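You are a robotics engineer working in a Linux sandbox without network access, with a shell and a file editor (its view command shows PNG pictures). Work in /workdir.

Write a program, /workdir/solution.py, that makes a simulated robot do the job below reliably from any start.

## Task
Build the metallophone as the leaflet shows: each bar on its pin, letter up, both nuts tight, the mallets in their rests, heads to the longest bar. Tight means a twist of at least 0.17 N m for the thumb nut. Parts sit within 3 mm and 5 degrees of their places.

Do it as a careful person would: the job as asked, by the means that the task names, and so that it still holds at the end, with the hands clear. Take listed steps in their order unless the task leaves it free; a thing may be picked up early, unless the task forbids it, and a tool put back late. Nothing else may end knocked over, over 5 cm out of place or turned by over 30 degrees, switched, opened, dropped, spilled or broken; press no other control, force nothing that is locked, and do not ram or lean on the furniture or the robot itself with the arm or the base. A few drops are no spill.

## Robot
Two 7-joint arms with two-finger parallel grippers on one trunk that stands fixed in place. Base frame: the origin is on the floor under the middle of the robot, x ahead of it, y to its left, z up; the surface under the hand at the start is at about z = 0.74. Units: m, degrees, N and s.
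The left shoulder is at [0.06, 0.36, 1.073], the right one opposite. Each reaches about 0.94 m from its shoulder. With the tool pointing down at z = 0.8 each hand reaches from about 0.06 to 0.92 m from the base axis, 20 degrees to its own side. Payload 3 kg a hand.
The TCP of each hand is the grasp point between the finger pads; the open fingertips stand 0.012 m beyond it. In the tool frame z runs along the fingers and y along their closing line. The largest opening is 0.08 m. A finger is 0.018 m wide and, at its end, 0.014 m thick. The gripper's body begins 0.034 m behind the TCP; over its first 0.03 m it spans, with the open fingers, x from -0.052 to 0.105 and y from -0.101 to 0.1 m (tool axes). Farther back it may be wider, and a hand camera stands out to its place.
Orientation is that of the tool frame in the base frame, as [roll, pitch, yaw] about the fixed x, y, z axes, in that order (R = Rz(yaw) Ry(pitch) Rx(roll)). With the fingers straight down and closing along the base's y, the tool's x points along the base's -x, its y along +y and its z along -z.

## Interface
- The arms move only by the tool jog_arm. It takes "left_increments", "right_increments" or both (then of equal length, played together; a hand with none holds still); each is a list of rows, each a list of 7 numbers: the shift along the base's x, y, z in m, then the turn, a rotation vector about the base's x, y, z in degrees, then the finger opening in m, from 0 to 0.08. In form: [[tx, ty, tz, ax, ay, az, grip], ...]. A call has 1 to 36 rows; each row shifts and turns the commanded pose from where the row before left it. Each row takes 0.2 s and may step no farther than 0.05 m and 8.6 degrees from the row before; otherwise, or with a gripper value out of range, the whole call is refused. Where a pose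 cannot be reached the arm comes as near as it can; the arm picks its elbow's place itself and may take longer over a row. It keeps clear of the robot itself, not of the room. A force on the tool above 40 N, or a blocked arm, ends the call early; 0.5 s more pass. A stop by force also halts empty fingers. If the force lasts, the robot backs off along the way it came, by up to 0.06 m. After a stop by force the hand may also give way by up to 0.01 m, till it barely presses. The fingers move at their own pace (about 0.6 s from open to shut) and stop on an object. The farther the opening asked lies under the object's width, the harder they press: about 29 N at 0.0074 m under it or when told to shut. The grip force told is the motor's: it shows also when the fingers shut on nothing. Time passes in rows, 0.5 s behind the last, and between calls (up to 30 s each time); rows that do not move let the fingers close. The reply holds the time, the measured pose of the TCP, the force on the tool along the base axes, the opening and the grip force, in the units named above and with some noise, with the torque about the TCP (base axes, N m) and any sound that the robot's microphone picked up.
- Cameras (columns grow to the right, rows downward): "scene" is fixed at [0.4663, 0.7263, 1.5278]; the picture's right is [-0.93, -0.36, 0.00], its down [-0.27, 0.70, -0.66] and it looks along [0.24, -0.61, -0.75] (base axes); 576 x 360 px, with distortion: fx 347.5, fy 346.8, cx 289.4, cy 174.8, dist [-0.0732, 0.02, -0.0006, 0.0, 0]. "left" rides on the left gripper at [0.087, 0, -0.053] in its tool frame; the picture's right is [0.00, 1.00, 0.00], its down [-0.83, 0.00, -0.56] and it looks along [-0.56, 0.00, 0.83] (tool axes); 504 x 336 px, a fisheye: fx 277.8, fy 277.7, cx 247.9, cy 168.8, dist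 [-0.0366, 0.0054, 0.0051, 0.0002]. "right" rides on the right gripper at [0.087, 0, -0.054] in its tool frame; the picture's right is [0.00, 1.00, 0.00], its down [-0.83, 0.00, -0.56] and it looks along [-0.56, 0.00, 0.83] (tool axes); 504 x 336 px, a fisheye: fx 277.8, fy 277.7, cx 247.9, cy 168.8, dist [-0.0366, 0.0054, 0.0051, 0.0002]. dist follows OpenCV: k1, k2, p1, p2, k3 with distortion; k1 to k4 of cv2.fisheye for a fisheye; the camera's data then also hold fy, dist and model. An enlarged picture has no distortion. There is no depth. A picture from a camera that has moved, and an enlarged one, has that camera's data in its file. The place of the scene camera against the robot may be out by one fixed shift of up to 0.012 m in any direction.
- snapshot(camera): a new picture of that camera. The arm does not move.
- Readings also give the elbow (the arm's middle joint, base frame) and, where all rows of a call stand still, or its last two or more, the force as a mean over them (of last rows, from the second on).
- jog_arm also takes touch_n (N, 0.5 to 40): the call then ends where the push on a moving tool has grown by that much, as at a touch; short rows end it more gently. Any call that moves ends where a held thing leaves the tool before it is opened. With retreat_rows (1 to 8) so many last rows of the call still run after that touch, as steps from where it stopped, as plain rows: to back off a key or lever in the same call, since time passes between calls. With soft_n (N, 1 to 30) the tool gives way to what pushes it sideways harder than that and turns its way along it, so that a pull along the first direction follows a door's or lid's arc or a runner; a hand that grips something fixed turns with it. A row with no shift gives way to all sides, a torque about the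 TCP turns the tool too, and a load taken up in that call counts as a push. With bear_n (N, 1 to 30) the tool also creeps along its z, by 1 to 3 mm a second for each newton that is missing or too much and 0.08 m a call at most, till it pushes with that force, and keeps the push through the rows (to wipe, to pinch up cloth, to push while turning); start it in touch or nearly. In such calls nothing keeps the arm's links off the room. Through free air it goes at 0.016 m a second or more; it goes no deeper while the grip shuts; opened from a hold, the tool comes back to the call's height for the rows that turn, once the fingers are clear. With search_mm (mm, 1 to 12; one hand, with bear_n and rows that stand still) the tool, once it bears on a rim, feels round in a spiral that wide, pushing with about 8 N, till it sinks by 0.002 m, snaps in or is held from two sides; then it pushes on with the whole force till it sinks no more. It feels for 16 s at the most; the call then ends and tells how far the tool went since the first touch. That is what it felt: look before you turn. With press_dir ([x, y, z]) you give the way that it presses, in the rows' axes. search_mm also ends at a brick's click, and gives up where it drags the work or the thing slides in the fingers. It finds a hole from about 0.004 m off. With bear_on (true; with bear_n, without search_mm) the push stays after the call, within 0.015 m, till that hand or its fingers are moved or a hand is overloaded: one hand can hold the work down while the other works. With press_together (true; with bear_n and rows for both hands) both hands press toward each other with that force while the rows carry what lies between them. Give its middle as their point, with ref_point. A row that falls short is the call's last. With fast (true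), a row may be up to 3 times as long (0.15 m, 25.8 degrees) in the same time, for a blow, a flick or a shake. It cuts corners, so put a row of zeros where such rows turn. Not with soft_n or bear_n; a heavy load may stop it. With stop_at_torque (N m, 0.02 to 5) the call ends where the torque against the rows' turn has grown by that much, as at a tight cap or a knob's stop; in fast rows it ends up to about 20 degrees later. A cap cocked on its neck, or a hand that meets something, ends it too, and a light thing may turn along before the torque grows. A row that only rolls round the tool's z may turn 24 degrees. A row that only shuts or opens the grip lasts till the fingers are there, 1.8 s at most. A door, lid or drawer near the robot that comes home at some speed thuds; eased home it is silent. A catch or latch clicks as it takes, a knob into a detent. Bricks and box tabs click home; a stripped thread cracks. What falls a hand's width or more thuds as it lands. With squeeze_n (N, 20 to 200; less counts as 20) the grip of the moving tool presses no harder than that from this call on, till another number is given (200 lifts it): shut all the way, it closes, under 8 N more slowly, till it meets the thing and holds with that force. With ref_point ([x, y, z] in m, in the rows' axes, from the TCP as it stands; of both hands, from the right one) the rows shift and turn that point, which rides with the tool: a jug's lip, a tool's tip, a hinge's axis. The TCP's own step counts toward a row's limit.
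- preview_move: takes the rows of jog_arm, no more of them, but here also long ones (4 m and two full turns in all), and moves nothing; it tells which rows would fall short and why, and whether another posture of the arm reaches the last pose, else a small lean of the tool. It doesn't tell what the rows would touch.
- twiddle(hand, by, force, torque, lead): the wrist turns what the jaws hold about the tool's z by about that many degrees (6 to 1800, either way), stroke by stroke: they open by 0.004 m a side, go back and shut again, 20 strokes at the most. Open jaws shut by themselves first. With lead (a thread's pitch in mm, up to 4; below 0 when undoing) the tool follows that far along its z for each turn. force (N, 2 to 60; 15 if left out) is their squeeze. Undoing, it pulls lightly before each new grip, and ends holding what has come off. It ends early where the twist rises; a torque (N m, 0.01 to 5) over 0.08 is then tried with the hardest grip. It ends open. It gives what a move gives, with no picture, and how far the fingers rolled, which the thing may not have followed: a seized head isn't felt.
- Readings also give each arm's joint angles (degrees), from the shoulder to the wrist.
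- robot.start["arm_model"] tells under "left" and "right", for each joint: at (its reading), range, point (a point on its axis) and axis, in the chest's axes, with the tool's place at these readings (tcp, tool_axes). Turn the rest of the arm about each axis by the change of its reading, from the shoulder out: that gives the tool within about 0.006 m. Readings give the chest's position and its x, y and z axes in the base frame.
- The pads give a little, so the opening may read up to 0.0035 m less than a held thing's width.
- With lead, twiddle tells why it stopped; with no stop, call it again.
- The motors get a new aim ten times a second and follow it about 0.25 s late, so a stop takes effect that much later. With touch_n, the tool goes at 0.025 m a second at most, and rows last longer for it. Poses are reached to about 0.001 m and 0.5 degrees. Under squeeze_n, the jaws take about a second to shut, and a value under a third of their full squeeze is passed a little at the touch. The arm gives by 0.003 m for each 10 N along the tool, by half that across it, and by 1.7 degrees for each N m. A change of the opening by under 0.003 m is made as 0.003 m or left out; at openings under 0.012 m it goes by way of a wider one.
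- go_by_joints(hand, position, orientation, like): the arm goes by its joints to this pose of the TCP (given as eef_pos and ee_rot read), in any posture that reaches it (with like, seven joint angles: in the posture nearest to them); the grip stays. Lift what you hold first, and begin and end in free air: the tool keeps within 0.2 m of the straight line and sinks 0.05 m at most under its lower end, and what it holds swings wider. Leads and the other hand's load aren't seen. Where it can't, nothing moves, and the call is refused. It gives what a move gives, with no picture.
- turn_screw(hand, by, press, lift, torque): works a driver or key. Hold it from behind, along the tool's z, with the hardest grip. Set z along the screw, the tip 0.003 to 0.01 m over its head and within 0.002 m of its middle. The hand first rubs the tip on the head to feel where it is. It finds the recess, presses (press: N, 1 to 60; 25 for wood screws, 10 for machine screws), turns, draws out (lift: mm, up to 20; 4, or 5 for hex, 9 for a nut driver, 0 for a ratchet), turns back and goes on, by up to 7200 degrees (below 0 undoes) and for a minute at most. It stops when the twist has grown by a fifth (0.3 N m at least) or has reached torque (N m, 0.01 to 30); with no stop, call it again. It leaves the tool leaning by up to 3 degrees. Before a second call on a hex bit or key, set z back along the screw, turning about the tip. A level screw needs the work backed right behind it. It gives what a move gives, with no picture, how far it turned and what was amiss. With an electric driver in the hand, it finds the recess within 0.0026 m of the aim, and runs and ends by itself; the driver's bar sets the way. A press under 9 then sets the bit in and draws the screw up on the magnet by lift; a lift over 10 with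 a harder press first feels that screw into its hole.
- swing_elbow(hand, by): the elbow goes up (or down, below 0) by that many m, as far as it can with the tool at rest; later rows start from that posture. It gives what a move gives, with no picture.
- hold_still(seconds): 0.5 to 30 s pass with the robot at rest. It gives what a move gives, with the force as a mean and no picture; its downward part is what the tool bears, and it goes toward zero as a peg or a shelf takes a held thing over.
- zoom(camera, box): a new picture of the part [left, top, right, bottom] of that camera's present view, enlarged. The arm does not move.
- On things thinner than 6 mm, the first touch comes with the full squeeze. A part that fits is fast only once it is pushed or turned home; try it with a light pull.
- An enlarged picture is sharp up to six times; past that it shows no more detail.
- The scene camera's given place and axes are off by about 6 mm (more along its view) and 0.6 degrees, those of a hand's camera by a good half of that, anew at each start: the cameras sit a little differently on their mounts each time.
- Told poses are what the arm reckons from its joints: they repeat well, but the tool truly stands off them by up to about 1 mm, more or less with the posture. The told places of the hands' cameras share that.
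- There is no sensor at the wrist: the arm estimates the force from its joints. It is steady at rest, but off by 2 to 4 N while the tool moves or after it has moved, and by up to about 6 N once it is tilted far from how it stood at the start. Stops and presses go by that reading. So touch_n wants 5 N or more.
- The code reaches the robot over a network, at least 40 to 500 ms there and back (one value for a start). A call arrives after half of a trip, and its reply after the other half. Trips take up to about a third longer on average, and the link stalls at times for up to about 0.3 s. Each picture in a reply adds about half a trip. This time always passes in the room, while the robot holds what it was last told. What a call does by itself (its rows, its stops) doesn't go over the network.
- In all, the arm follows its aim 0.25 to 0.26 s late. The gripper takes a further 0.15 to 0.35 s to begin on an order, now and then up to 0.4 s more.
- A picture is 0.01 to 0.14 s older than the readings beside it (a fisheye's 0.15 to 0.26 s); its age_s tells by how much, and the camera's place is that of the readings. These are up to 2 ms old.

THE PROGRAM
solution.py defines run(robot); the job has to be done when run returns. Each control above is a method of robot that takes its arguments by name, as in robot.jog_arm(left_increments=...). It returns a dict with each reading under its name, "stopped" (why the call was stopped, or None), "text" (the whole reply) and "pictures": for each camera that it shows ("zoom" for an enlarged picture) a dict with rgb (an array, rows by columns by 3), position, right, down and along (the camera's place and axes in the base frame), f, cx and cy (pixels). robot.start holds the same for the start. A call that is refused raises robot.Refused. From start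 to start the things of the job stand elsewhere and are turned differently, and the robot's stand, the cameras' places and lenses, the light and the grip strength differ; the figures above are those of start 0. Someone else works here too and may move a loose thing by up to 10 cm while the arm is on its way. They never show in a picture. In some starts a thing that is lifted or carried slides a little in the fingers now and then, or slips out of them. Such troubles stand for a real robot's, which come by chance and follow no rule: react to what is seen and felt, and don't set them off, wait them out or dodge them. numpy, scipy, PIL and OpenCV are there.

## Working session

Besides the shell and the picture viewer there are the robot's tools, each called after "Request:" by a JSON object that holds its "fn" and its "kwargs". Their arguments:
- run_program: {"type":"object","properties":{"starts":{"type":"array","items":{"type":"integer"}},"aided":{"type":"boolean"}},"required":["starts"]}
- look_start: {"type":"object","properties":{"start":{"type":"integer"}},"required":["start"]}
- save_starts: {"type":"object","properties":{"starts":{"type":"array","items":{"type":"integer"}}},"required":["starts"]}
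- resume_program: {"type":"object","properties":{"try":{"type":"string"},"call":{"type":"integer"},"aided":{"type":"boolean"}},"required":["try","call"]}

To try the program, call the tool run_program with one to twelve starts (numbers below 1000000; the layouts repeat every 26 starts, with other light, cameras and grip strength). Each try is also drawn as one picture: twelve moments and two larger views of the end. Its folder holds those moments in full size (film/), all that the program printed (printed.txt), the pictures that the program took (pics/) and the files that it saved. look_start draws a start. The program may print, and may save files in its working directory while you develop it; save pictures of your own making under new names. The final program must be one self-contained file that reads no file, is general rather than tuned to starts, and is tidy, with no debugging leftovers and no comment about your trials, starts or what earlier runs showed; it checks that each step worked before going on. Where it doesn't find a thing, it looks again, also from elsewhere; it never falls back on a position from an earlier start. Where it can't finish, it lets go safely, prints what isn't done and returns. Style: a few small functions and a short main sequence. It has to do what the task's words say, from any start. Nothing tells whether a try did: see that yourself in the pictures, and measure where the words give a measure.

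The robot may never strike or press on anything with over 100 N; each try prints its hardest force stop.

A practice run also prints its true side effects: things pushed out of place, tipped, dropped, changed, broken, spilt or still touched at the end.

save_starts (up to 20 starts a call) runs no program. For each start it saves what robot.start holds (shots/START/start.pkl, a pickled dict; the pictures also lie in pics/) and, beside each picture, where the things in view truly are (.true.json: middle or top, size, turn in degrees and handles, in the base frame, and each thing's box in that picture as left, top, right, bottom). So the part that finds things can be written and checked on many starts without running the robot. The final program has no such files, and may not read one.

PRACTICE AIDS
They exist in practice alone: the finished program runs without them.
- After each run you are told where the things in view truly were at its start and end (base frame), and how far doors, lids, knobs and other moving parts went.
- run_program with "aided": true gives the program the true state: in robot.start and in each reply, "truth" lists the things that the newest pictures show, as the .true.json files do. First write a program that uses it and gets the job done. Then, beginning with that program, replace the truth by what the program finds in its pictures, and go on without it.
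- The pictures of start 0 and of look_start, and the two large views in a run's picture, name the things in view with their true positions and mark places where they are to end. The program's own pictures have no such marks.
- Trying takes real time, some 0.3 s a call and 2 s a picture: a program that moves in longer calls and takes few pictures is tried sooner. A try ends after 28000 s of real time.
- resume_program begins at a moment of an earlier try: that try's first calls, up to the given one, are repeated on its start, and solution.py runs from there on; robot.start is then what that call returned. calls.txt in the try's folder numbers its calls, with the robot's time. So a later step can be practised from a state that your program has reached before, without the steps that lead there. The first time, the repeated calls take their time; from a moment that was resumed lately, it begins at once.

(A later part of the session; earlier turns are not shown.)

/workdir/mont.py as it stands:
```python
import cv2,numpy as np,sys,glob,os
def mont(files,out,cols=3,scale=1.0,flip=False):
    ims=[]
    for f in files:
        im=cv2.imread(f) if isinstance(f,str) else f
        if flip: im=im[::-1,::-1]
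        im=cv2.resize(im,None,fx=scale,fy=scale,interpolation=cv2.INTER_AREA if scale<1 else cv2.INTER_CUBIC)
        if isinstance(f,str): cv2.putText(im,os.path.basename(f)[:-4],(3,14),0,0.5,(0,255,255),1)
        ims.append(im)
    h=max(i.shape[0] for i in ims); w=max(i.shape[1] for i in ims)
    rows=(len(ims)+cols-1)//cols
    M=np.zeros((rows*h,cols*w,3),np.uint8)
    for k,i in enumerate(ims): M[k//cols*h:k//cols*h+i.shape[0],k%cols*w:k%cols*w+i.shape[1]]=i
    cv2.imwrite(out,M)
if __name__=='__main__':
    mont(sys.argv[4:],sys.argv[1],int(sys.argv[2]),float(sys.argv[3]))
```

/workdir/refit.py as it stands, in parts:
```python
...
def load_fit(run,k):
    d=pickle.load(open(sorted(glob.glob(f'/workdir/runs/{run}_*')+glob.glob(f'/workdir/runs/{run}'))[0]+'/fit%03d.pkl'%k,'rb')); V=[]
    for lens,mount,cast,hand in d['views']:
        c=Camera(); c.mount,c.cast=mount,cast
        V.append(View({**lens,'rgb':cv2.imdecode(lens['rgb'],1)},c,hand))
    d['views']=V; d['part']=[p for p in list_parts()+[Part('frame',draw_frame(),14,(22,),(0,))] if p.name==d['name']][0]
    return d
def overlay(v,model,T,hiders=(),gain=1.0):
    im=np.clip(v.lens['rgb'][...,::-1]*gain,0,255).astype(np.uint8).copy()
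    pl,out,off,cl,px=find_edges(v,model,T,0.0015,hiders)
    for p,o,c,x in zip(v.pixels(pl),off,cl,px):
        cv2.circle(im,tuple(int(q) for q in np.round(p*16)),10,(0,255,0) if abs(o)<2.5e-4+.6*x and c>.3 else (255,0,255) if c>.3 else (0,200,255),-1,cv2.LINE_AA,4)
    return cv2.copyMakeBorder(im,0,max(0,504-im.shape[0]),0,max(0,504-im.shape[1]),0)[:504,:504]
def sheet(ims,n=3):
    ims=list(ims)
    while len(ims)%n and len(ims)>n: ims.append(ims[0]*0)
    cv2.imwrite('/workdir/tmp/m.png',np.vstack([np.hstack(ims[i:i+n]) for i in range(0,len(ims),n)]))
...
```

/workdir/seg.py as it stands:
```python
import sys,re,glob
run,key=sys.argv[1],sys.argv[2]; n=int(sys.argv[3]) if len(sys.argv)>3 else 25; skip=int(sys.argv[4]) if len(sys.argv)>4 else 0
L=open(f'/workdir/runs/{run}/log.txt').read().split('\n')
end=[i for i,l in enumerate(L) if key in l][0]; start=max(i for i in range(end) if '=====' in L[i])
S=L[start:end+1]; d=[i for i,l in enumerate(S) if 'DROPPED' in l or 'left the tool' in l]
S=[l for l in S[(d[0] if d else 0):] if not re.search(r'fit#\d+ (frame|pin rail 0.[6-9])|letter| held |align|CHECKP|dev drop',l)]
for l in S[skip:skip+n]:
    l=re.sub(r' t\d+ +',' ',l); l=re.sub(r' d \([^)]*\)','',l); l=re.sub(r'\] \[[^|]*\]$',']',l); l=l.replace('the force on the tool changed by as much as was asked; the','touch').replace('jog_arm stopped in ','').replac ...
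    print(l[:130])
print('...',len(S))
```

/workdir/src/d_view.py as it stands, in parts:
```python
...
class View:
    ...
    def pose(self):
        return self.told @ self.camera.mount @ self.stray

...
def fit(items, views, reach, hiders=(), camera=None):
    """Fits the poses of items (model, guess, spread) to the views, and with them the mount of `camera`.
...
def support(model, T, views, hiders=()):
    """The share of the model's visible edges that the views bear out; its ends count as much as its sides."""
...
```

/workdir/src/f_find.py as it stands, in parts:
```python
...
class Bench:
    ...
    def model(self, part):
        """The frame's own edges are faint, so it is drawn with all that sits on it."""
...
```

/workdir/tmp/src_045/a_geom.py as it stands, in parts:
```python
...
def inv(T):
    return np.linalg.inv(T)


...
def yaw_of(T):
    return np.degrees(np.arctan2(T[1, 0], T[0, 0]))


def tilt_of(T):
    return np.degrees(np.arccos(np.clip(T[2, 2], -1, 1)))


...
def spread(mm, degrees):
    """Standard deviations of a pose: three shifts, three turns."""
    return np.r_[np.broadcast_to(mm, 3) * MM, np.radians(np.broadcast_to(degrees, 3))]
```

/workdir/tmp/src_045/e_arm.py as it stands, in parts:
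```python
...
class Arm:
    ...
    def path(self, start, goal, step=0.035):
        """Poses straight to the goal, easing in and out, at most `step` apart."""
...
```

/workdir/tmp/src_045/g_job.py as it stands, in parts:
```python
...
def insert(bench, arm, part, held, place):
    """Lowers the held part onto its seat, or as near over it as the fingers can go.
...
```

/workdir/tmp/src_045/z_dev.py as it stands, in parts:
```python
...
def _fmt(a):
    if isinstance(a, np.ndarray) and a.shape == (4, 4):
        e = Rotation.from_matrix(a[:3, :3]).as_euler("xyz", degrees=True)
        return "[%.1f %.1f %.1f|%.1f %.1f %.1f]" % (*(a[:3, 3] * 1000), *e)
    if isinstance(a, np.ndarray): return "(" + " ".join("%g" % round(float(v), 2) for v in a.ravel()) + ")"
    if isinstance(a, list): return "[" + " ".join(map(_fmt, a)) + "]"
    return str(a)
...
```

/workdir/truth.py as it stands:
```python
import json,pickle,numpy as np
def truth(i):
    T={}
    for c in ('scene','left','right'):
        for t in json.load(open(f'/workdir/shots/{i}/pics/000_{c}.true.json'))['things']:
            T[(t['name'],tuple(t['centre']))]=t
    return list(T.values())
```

```bash
cd /workdir && for a in "046_start3:FAILED keeper" "046_start24:FAILED thumb" "046_start24:FAILED white" "046_start6:FAILED green"; do echo "#### $a"; python3 seg.py ${a%%:*} "${a#*:}" 400 | grep -v " round \|STOP" | head -24; done
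```

```text
#### 046_start3:FAILED keeper
488 DROPPED keeper strip [601.6 133.2 869.9|0 0.1 -90.3]
515 recognise keeper strip 0.81 [615.3 117.9 771.4|-8.3 1.1 89.8] err (0.6 16 1.4) tilt 36
515 choose keeper strip 1 left [0 0 6.0|0 0 0.0] [753.7 132.7 806.5|0 0 89.8]
526 fit#127 keeper strip 0.5 [617 100.6 761.9|-8 0.7 90.0] err (2.3 -1.3 -8.2) tilt 36
529 fit#128 keeper strip 0.55 [616.9 100.8 762.2|-7.7 0.1 90.3] err (2.2 -1.2 -7.8) tilt 36
531 blocked (-0.5 -2.3 22.5 -0.1 0.3 -0.2) (-3.6 -0.3 -1.1)
531 MISHAP keeper strip the fingers met something
537 recognise keeper strip 1.04 [615.1 99.7 766.1|5.1 0.5 90.4] err (0.6 -2.3 -3.9) tilt 34
537 choose keeper strip 1 left [0 0 6.0|0 0 0.0] [753.7 132.7 806.5|0 0 89.8]
547 fit#129 keeper strip 0.42 [614.8 90.3 767.6|4.6 5.6 90.1] err (0.2 -11.3 -2.5) tilt 34
550 fit#130 keeper strip 0.38 [614.9 89.7 761.5|4.7 8.2 89.9] err (0.3 -11.6 -8.6) tilt 34
550 MISHAP keeper strip it isn't where it was
556 recognise keeper strip 1 [615.1 100 765.5|5.6 0.4 90.4] err (0.6 -1.9 -4.5) tilt 34
556 choose keeper strip 63 left [0 0 13.7|0 -12 0.0] [753.7 132.7 806.5|0 0 89.8]
566 fit#131 keeper strip 0.34 [614.7 94.7 759.1|5.4 0 90.3] err (0.1 -7.3 -10.9) tilt 34
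566 MISHAP keeper strip it isn't where it was
571 recognise keeper strip 1.01 [615.2 99.4 765.2|5.6 0.6 90.4] err (0.7 -2.6 -4.8) tilt 34
571 choose keeper strip 94 left [30 0 12.5|0 0 0.0] [753.7 132.7 806.5|0 0 89.8]
581 fit#132 keeper strip 0.38 [614.8 89.1 765.8|5.4 5.9 89.8] err (0.2 -12.4 -4.2) tilt 34
581 MISHAP keeper strip it isn't where it was
586 recognise keeper strip 1 [615.1 99.6 765.7|5.4 0.6 90.4] err (0.5 -2.3 -4.4) tilt 34
586 choose keeper strip 95 right [0 0 12.5|0 0 180.0] [601.7 133.2 771.5|0 0 89.8]
597 fit#133 keeper strip 0.37 [613.6 102.6 765.9|-0.6 -0.1 90.0] err (-1.4 0.6 -4.1) tilt 34
597 MISHAP keeper strip it isn't where it was
#### 046_start24:FAILED thumb
683 DROPPED thumb nut [639.9 378.4 869.7|-0.1 0 90.2]
684 UNWIND left [-54.6 30.1 55.1 118.9 -33.7 47.9 -69.2]
690 recognise thumb nut 1.16 [595.4 400.3 739.5|-0.4 2 0] err (-0.4 -0.6 -5) tilt 180
693 fit#139 thumb nut 0.77 [595.5 401.1 739.5|-0.7 1.5 0] err (-0.3 0.2 -5) tilt 180
693 face thumb nut 0.76 0.91
693 choose thumb nut 1 left [0 0 15.2|0 0 90.0] [595.5 401.1 739.5|0 0 0]
697 fit#140 thumb nut 0.78 [595.7 400.9 739.5|-0.7 0.8 0.0] err (-0.2 0 -5) tilt 180
700 fit#141 thumb nut 0.78 [595.9 400.9 739.5|-0.5 0.3 0.0] err (-0.1 -0 -5) tilt 180
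702 blocked (-0.3 -0.7 8.5 0.1 0.1 -0.2) (0.4 1.9 1.1)
702 MISHAP thumb nut the fingers met something
708 recognise thumb nut 1.19 [595.7 400.9 738.7|0.5 0.7 0.0] err (-0.2 -0.1 -5.8) tilt 180
711 fit#143 thumb nut 0.76 [595.5 401.1 739.5|-0.1 0.8 0.0] err (-0.4 0.1 -5) tilt 180
711 face thumb nut 0.76 0.9
711 choose thumb nut 3 left [0 0 15.2|0 0 -90.0] [595.5 401.1 739.5|0 0 0.0]
715 fit#144 thumb nut 0.79 [595.7 402.4 738.8|0.2 0.1 0.0] err (-0.3 1.4 -5.7) tilt 180
718 fit#145 thumb nut 0.8 [595.7 402.5 738.7|0.4 -0.1 0.0] err (-0.3 1.4 -5.8) tilt 180
720 blocked (-0.2 0 9.3 -0.1 0.1 -0.1) (-0.6 2.2 1.6)
720 MISHAP thumb nut the fingers met something
726 recognise thumb nut 0.98 [594.9 404.5 734.8|-1 0.6 0] err (-1 3.6 -9.7) tilt 180
729 fit#147 thumb nut 0.78 [595.9 402.3 738.1|0 0.2 0] err (-0.1 1.3 -6.4) tilt 180
729 face thumb nut 0.78 0.95
729 choose thumb nut 15 left [0 0 15.2|0 0 120.0] [595.9 402.3 738.1|0 0 0]
733 fit#148 thumb nut 0.78 [596 400.6 738.5|-0.5 -0.1 0] err (0 -0.4 -6) tilt 180
736 fit#149 thumb nut 0.81 [596.3 401 738.9|-0.3 -0.2 0] err (0.3 0 -5.6) tilt 180
#### 046_start24:FAILED white
458 DROPPED white bar [722.9 -107.7 870.3|0.1 0 0.6]
463 recognise white bar 0.92 [729.5 -113.1 786.7|8.4 -0.8 -7.7] err (-2.6 1.5 -9.3) tilt 44
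467 fit#120 white bar 0.46 [736.9 -113 783.8|8.6 -0.8 -7.3] err (4.8 1.5 -12.2) tilt 44
515 recognise white bar 0.73 [735.5 -113.7 790.2|10.2 -0.7 -7.1] err (3.4 0.8 -5.9) tilt 44
518 fit#122 white bar 0.45 [737.4 -112.9 782.8|10 -0.7 -7.0] err (5.3 1.6 -13.2) tilt 44
566 recognise white bar 0.74 [736.9 -113.5 790.0|8.5 -1.6 -7.0] err (4.7 1 -6) tilt 44
569 fit#124 white bar 0.46 [737.6 -112.9 782.4|8.6 -0.8 -7.1] err (5.5 1.6 -13.6) tilt 44
595 recognise white bar 0.76 [736.4 -113.6 790.6|9.3 -0.8 -7.1] err (4.3 1 -5.4) tilt 44
598 fit#126 white bar 0.43 [738.3 -113.7 786.3|9.2 -3.4 -7.9] err (6 0.8 -9.7) tilt 44
624 recognise white bar 0.79 [735.8 -113.5 790.1|10.5 -1.1 -7.0] err (3.7 1 -5.9) tilt 44
624 FAILED white bar the white bar can't be made out
... 41
#### 046_start6:FAILED green
507 DROPPED green bar [676.3 -217.8 869.9|-0.2 0.2 -0.7]
512 recognise green bar 0.96 [666.5 -283.6 753.8|-0.4 -0.2 -0.9] err (-0.5 1.4 -0.2) tilt 0
515 fit#44 green bar 0.86 [666.2 -283.4 753.3|-0.2 0.1 -1.0] err (-0.8 1.7 -0.7) tilt 0
515 face green bar (16.67 1.73)
515 choose green bar 289 right [0 0 16.5|0 -22 0.0] [715.4 8.2 788.4|0 0 -0.1]
519 fit#45 green bar 0.97 [666.2 -284 754.1|-0.1 -0.1 -1.0] err (-0.8 1 0.1) tilt 0
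522 fit#46 green bar 0.97 [666.2 -283.9 754.0|-0.1 0 -1.0] err (-0.8 1.1 0) tilt 0
524 blocked (1.5 -0.1 3.2 0.3 -0 -0) (-3.2 -1.4 6.2)
524 MISHAP green bar the fingers met something
530 recognise green bar 1.18 [666.2 -283.2 753.5|-1.3 -0.2 -1.0] err (-0.8 1.9 -0.5) tilt 0
533 fit#48 green bar 0.92 [666 -283.3 753.4|-0.9 0.3 -1.0] err (-1 1.7 -0.6) tilt 0
533 face green bar (16.21 1.51)
533 choose green bar 306 right [-12 0 16.5|0 -22 0.0] [714.7 8.6 788.6|0 0 0.1]
537 fit#49 green bar 0.92 [666.6 -283.8 754.1|-0.8 -0.3 -1.0] err (-0.4 1.2 0.1) tilt 0
540 fit#50 green bar 0.9 [666.3 -283.9 754.3|-0.7 0.1 -1.0] err (-0.7 1.2 0.3) tilt 0
542 blocked (1.6 0.1 3 0.1 -0 -0.2) (-2.6 0.2 6.5)
542 MISHAP green bar the fingers met something
548 recognise green bar 1.19 [666.3 -283 754.4|-0.5 -0.2 -0.9] err (-0.7 2 0.4) tilt 0
551 fit#52 green bar 0.89 [666.1 -283.5 753.5|-0.5 0.2 -1.0] err (-0.9 1.5 -0.5) tilt 0
551 face green bar (16.44 1.52)
551 choose green bar 320 right [12 0 16.5|0 -22 0.0] [714.5 8.7 788.1|0 0 0.2]
555 fit#53 green bar 0.88 [666.4 -283.9 754.3|-0.4 -0.1 -1.0] err (-0.6 1.2 0.3) tilt 0
558 fit#54 green bar 0.87 [666.4 -283.6 754.4|-0.1 -0.3 -1.0] err (-0.7 1.4 0.4) tilt 0
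560 blocked (1.8 -0.3 2.7 0.3 -0.2 -0.1) (-2.9 -1.1 5)
```

```bash
cd /workdir && cat > tmp/t1.py <<'EOF'
import sys; sys.path.insert(0,'/workdir')
from refit import *
from dev import _fmt
import time
np.set_printoptions(legacy='1.25')
ims=[]
for run,k in (('046_start6',19),('046_start6',40),('046_start24',120),('046_start3',127)):
    d=load_fit(run,k); p=d['part']; V=d['views']; G=d['guess']
    t=[t for t in d['truth'] if p.kind in t['name'] and 'tray' not in t['name'] and (p.kind!='bar' or p.name.split()[0] in t['name'])][0]
    print(run,k,t['centre'],t['tilt'],t['yaw'],_fmt(G)); R=[]; t0=time.time()
    mid=p.model.boxes[0][0]
    for pitch,roll in product((0,-25,25) if p.kind=='bar' else (0,),(0,-35,35)):
        g=pose((G@mid)[:3,3],yaw_of(G),pitch,roll)@inv(mid)
        T=fit([(p.model,g,spread(15,15))],V,14,d['hiders'])[0]; R.append((support(p.model,T,V,d['hiders']),pitch,roll,T))
    R.sort(key=lambda r:-r[0])
    for s,a,b,T in R[:3]: print('   ',round(s,2),a,b,_fmt(T@mid),round(tilt_of(T)))
    print(round(time.time()-t0,1)); ims+=[overlay(v,p.model,R[0][3],d['hiders'],1.2) for v in V[-2:]]
sheet(ims,4)
EOF
python3 - < tmp/t1.py
```

```text
046_start6 19 [0.804, -0.127, 0.772] 23 -90.0 [805.5 -124.5 769.0|6.3 4.3 -2.1]
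    0.59 25 35 [800.7 -122.0 766.8|35.4 23.1 0.2] 41
    0.52 0 35 [798.9 -114.9 757.0|34.5 9.0 -9.6] 36
    0.48 -25 0 [801.6 -123.2 772.3|-13.9 22.5 -0.2] 26
1.8
046_start6 40 [0.783, 0.111, 0.778] 32 -77.0 [775.4 115.1 767.4|5.7 4.5 0.7]
    0.47 0 -35 [796.1 94.7 745.1|-32.0 33.2 12.0] 45
    0.44 25 0 [788.3 105.5 768.1|9.0 30.5 14.8] 32
    0.43 0 0 [788.7 105.2 767.2|8.9 30.0 15.1] 31
1.8
046_start24 120 [0.732, -0.115, 0.799] 44 -98.0 [729.5 -113.1 786.7|8.4 -0.8 -7.7]
    0.85 0 35 [733.6 -114.5 795.0|41.5 -0.8 -7.3] 42
    0.85 -25 35 [733.7 -114.5 794.9|41.4 -1.0 -7.3] 41
    0.63 25 35 [732.3 -114.0 793.4|41.1 2.9 -6.5] 41
1.8
046_start3 127 [0.614, 0.102, 0.775] 36 90.0 [615.3 117.9 771.4|-8.3 1.1 89.8]
    0.5 0 35 [614.3 129.7 773.1|36.2 0.0 90.4] 36
    0.4 0 0 [615.9 117.4 767.3|-7.6 0.1 90.4] 8
    0.34 0 -35 [618.9 129.2 764.6|-31.2 0.1 90.4] 31
2.2
```

View /workdir/tmp/m.png

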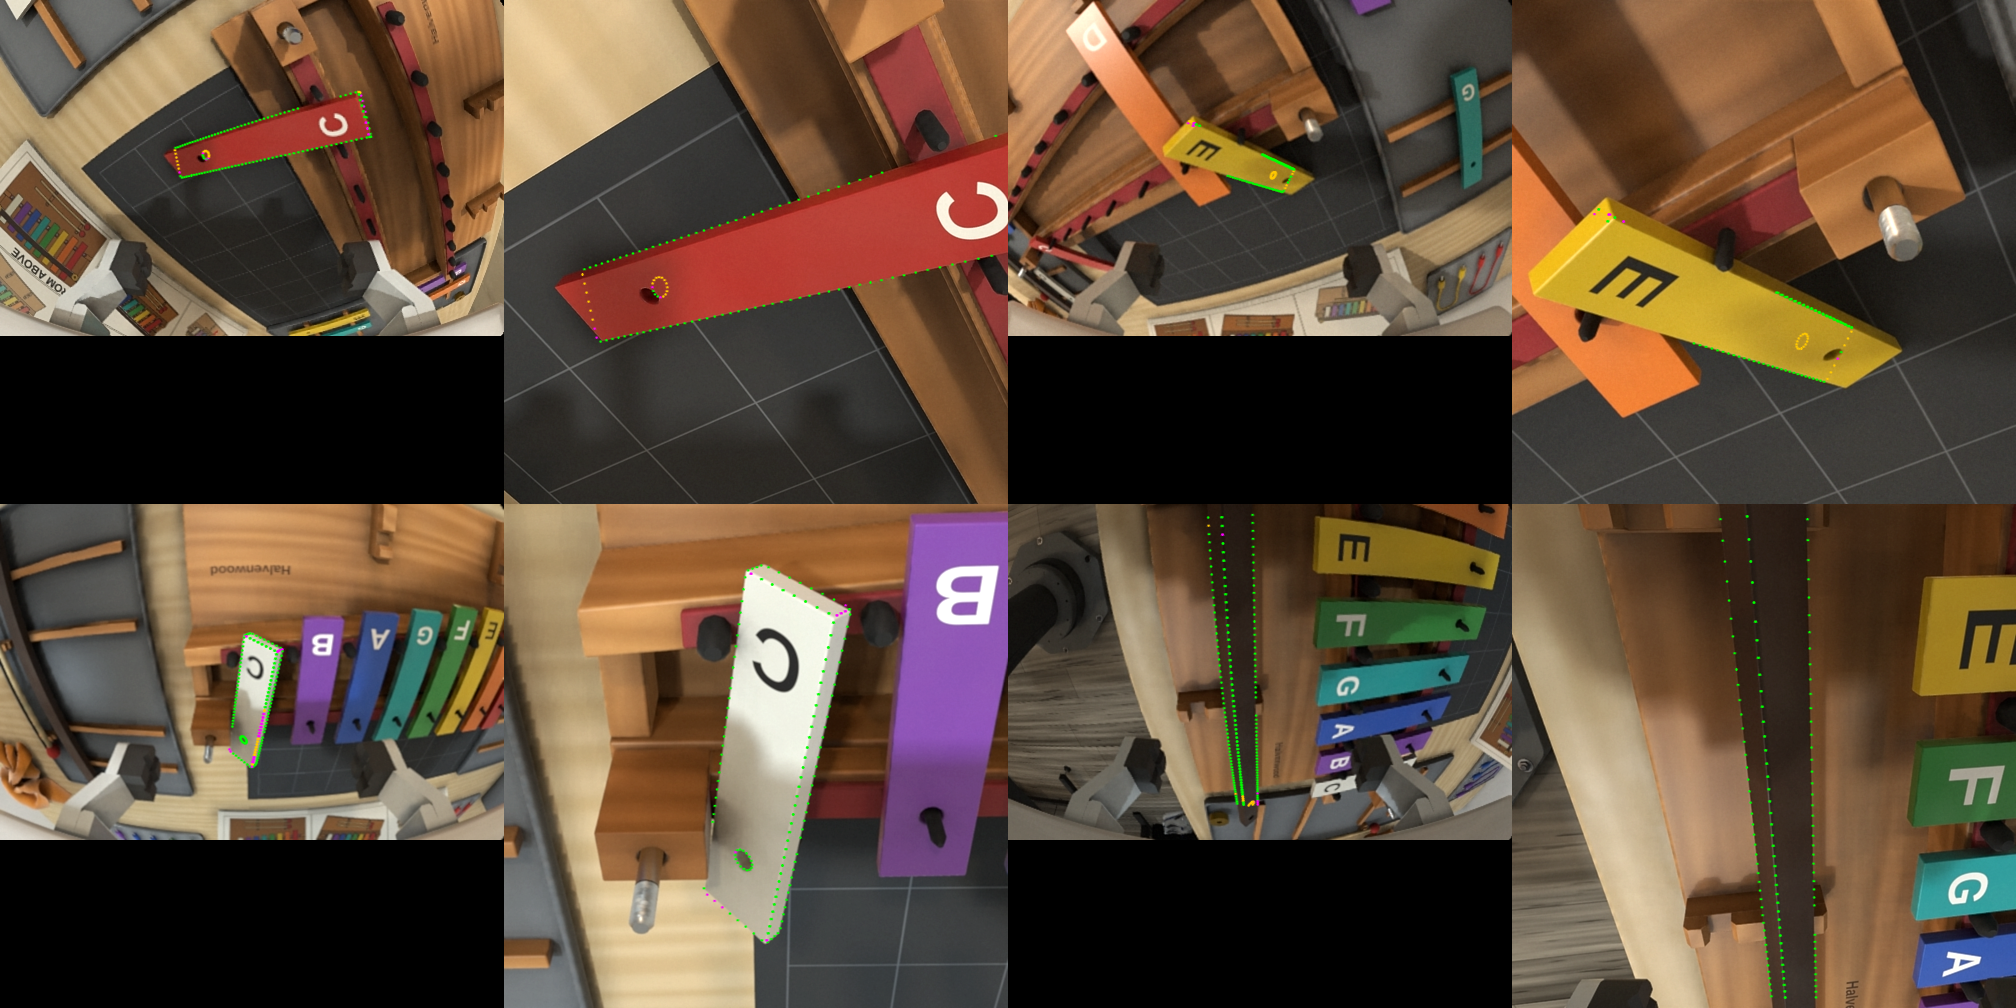

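```bash
cd /workdir && ls && wc -l src/*.py && cat mk.sh && cat src/a_geom.py src/b_model.py
```

```text
cal0.py
cal1.py
cal2.py
calt.py
col0.py
dev.py
dims.py
dims2.py
ed.py
exp.sh
lib0.py
mk.sh
mont.py
pics
probe.py
refit.py
res.sh
runs
seg.py
shots
show.py
solution.py
src
start0
stats.py
summ.sh
t1.py
t_asm.py
t_choose.py
t_edges.py
t_find.py
t_fit.py
t_frame.py
t_mal.py
t_plan.py
t_rec.py
t_search.py
t_stud.py
t_sup.py
tmp
truth.py
vis0.py
wide.py
   80 src/a_geom.py
  106 src/b_model.py
  126 src/c_parts.py
  214 src/d_view.py
  159 src/e_arm.py
  271 src/f_find.py
  448 src/g_job.py
   74 src/z_dev.py
 1478 total
cd /workdir; cat src/[a-z]_*.py > solution.py; python3 -m pyflakes solution.py 2>/dev/null; python3 -c "import ast;ast.parse(open('solution.py').read())"
"""Builds the metallophone as its leaflet shows, with the two hand cameras as the only sensors of place.

Every part is an edge model that is fitted to pictures. A part's own axes are: x along it (toward
a bar's hole or a mallet's head), z up, origin in the middle of its underside. Poses are 4 x 4
matrices in the base frame, in metres; the drawings of the parts are in millimetres.
"""
from contextlib import suppress
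from itertools import product

import cv2
import numpy as np
from scipy.spatial.transform import Rotation

MM = 1e-3
TABLE = 0.74
UP = np.array([0.0, 0.0, 1.0])


# ---------------------------------------------------------------- poses

def pose(at=(0, 0, 0), yaw=0.0, pitch=0.0, roll=0.0):
    T = np.eye(4)
    T[:3, :3] = Rotation.from_euler("xyz", [roll, pitch, yaw], degrees=True).as_matrix()
    T[:3, 3] = at
    return T


def pose_mm(x=0.0, y=0.0, z=0.0, **turn):
    return pose(np.array([x, y, z]) * MM, **turn)


def twist(step):
    """The pose of a shift and a rotation vector (m, rad)."""
    T = pose(step[:3])
    T[:3, :3] = Rotation.from_rotvec(step[3:]).as_matrix()
    return T


def gap(A, B):
    """The shift and rotation vector that lead from A to B, in A's axes."""
    D = inv(A) @ B
    return np.r_[D[:3, 3], Rotation.from_matrix(D[:3, :3]).as_rotvec()]


def inv(T):
    return np.linalg.inv(T)


def apply(T, points):
    return np.asarray(points) @ T[:3, :3].T + T[:3, 3]


def raised(T, dz):
    return pose((0, 0, dz)) @ T


def yaw_of(T):
    return np.degrees(np.arctan2(T[1, 0], T[0, 0]))


def tilt_of(T):
    return np.degrees(np.arccos(np.clip(T[2, 2], -1, 1)))


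def settled(T):
    """The pose made level, unless it truly leans."""
    return pose(T[:3, 3], yaw_of(T)) if tilt_of(T) < 4 else T


def wrap(angle):
    return (angle + 180) % 360 - 180


def unit(v):
    return v / (np.linalg.norm(v, axis=-1, keepdims=True) + 1e-12)


def spread(mm, degrees):
    """Standard deviations of a pose: three shifts, three turns."""
    return np.r_[np.broadcast_to(mm, 3) * MM, np.radians(np.broadcast_to(degrees, 3))]


# ---------------------------------------------------------------- drawings of the parts

class Model:
    """A part as points along its edges, boxes that make up its bulk, and patches of its paint.

    An edge row holds: place, tangent, radius (of a round body's outline), the normals of the face
    that the edge bounds and of the face beyond it. `paint` tells the colour inside each edge.
    """

    def __init__(self):
        self.rows, self.paint, self.boxes, self.patches = np.zeros((0, 13)), np.zeros(0, object), [], []

    def add(self, paint, place, tangent, radius=0.0, face=(0, 0, 0), beyond=(0, 0, 0)):
        place = np.atleast_2d(place) * MM
        columns = [np.broadcast_to(v, (len(place), n)) for v, n in
                   ((unit(np.asarray(tangent, float)), 3), (radius * MM, 1), (face, 3), (beyond, 3))]
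        self.rows = np.vstack([self.rows, np.hstack([place] + columns)])
        self.paint = np.r_[self.paint, [paint] * len(place)]

    def line(self, paint, a, b, step, **more):
        a, b = np.asarray(a, float), np.asarray(b, float)
        n = max(4, round(np.linalg.norm(b - a) / step))
        self.add(paint, a + np.outer((np.arange(n) + 0.5) / n, b - a), b - a, **more)

    def solid(self, middle, size, yaw=0.0):
        self.boxes.append((pose_mm(*middle, yaw=yaw), np.array(size) * MM / 2))

    def box(self, paint, middle, size, yaw=0.0, step=4.0, flat=False):
        """A box; with `flat`, only the rim of its top."""
        self.solid(middle, size, yaw)
        axes = pose(yaw=yaw)[:3, :3].T
        sides = [(s * axes[i], size[i] / 2, i) for i in range(3) for s in (1, -1)]
        for face, depth, i in sides[4:5] if flat else sides:
            for beyond, width, j in sides:
                if i != j:
                    centre = middle + face * depth + beyond * width
                    half = np.cross(face, beyond) * size[3 - i - j] / 2
                    self.line(paint, centre - half, centre + half, step, face=face, beyond=-face if flat else beyond)

    def circle(self, paint, middle, radius, count=16, rim=None):
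        """A level circle: a hole, or the "top" or "foot" rim of a cylinder."""
        turn = (np.arange(count) + 0.5) * 2 * np.pi / count
        out = np.c_[np.cos(turn), np.sin(turn), 0 * turn]
        face, beyond = {None: (UP, -UP), "top": (UP, out), "foot": (out, -UP)}[rim]
        self.add(paint, middle + radius * out, np.cross(UP, out), face=face, beyond=beyond)

    def rod(self, paint, a, b, radius, step):
        self.line(paint, a, b, step, radius=radius)
        self.line(paint, b, a, step, radius=radius)

    def post(self, paint, x, y, foot, shoulder, tip, radius):
        """An upright cylinder with a tapered tip."""
        self.rod(paint, (x, y, foot), (x, y, shoulder), radius, 2.0)
        self.circle(paint, (x, y, foot), radius, 12, "foot")
        self.solid((x, y, (foot + tip) / 2), (1.4 * radius, 1.4 * radius, tip - foot))

    def ball(self, paint, middle, radius, count=32):
        turn = np.arange(count) * 2 * np.pi / count
        self.add(paint, np.tile(middle, (count, 1)), np.c_[np.cos(turn), np.sin(turn), 0 * turn], radius)
        self.solid(middle, [1.4 * radius] * 3)

    def patch(self, paint, middle, size, weight=1.0, yaw=0.0, margin=4.0):
        """A level patch to search for: for each of its four sides, spots just inside and just outside."""
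        inner, outer = np.maximum(np.array(size) / 2 - margin, 1.5), np.array(size) / 2 + margin
        long, short = np.linspace(-1, 1, 3 + int(size[0] ** 0.5 / 2)) * inner[0], np.array([-1, 0, 1]) * inner[1]
        sides = ([[[(x, s * edge[1], 0) for x in long] for edge in (inner, outer)] for s in (-1, 1)]
                 + [[[(s * edge[0], y, 0) for y in short] for edge in (inner, outer)] for s in (-1, 1)])
        T = pose_mm(*middle, yaw=yaw)
        self.patches.append((paint, T[2, 3], weight, [apply(T, np.array(side) * MM) for side in sides]))

    def solids(self, T):
        return [(T @ box, half) for box, half in self.boxes]

    def join(self, other, T):
        """Takes in another model that stands at T."""
        rows = other.rows.copy()
        for i in (0, 3, 7, 10):
            rows[:, i:i + 3] = rows[:, i:i + 3] @ T[:3, :3].T + T[:3, 3] * (i == 0)
        self.rows, self.paint = np.vstack([self.rows, rows]), np.r_[self.paint, other.paint]
        self.boxes += other.solids(T)

    def edges(self, T, view, hiders=()):
        """The edge points that show in the view: place, outward direction, paint, and whether on the outline."""
        R, eye = T[:3, :3].T, view.eye
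        place, tangent = apply(T, self.rows[:, :3]), self.rows[:, 3:6] @ R
        sight = unit(place - eye)
        out = unit(np.cross(sight, tangent))
        place = place + out * self.rows[:, 6:7]
        shows = view.shows(place, 6) & (np.sum(self.rows[:, 7:10] @ R * sight, 1) <= 0)
        outline = np.sum(self.rows[:, 10:13] @ R * sight, 1) >= 0
        for boxes, margin in ((view.hand, 2.0), (self.solids(T), -0.3), (hiders, 1.0)):
            shows[shows] = ~hidden(place[shows], eye, boxes, margin * MM)
        return place[shows], out[shows], self.paint[shows], outline[shows]


def hidden(points, eye, boxes, margin):
    """Whether the line from `eye` to each point runs through one of the boxes."""
    hit = np.zeros(len(points), bool)
    for T, half in boxes:
        start, ray = (eye - T[:3, 3]) @ T[:3, :3], (points - eye) @ T[:3, :3] + 1e-12
        a, b = (-half - margin - start) / ray, (half + margin - start) / ray
        enter, leave = np.minimum(a, b).max(1), np.maximum(a, b).min(1)
        hit |= (enter < leave) & (enter < 1) & (leave > 0)
    return hit
```

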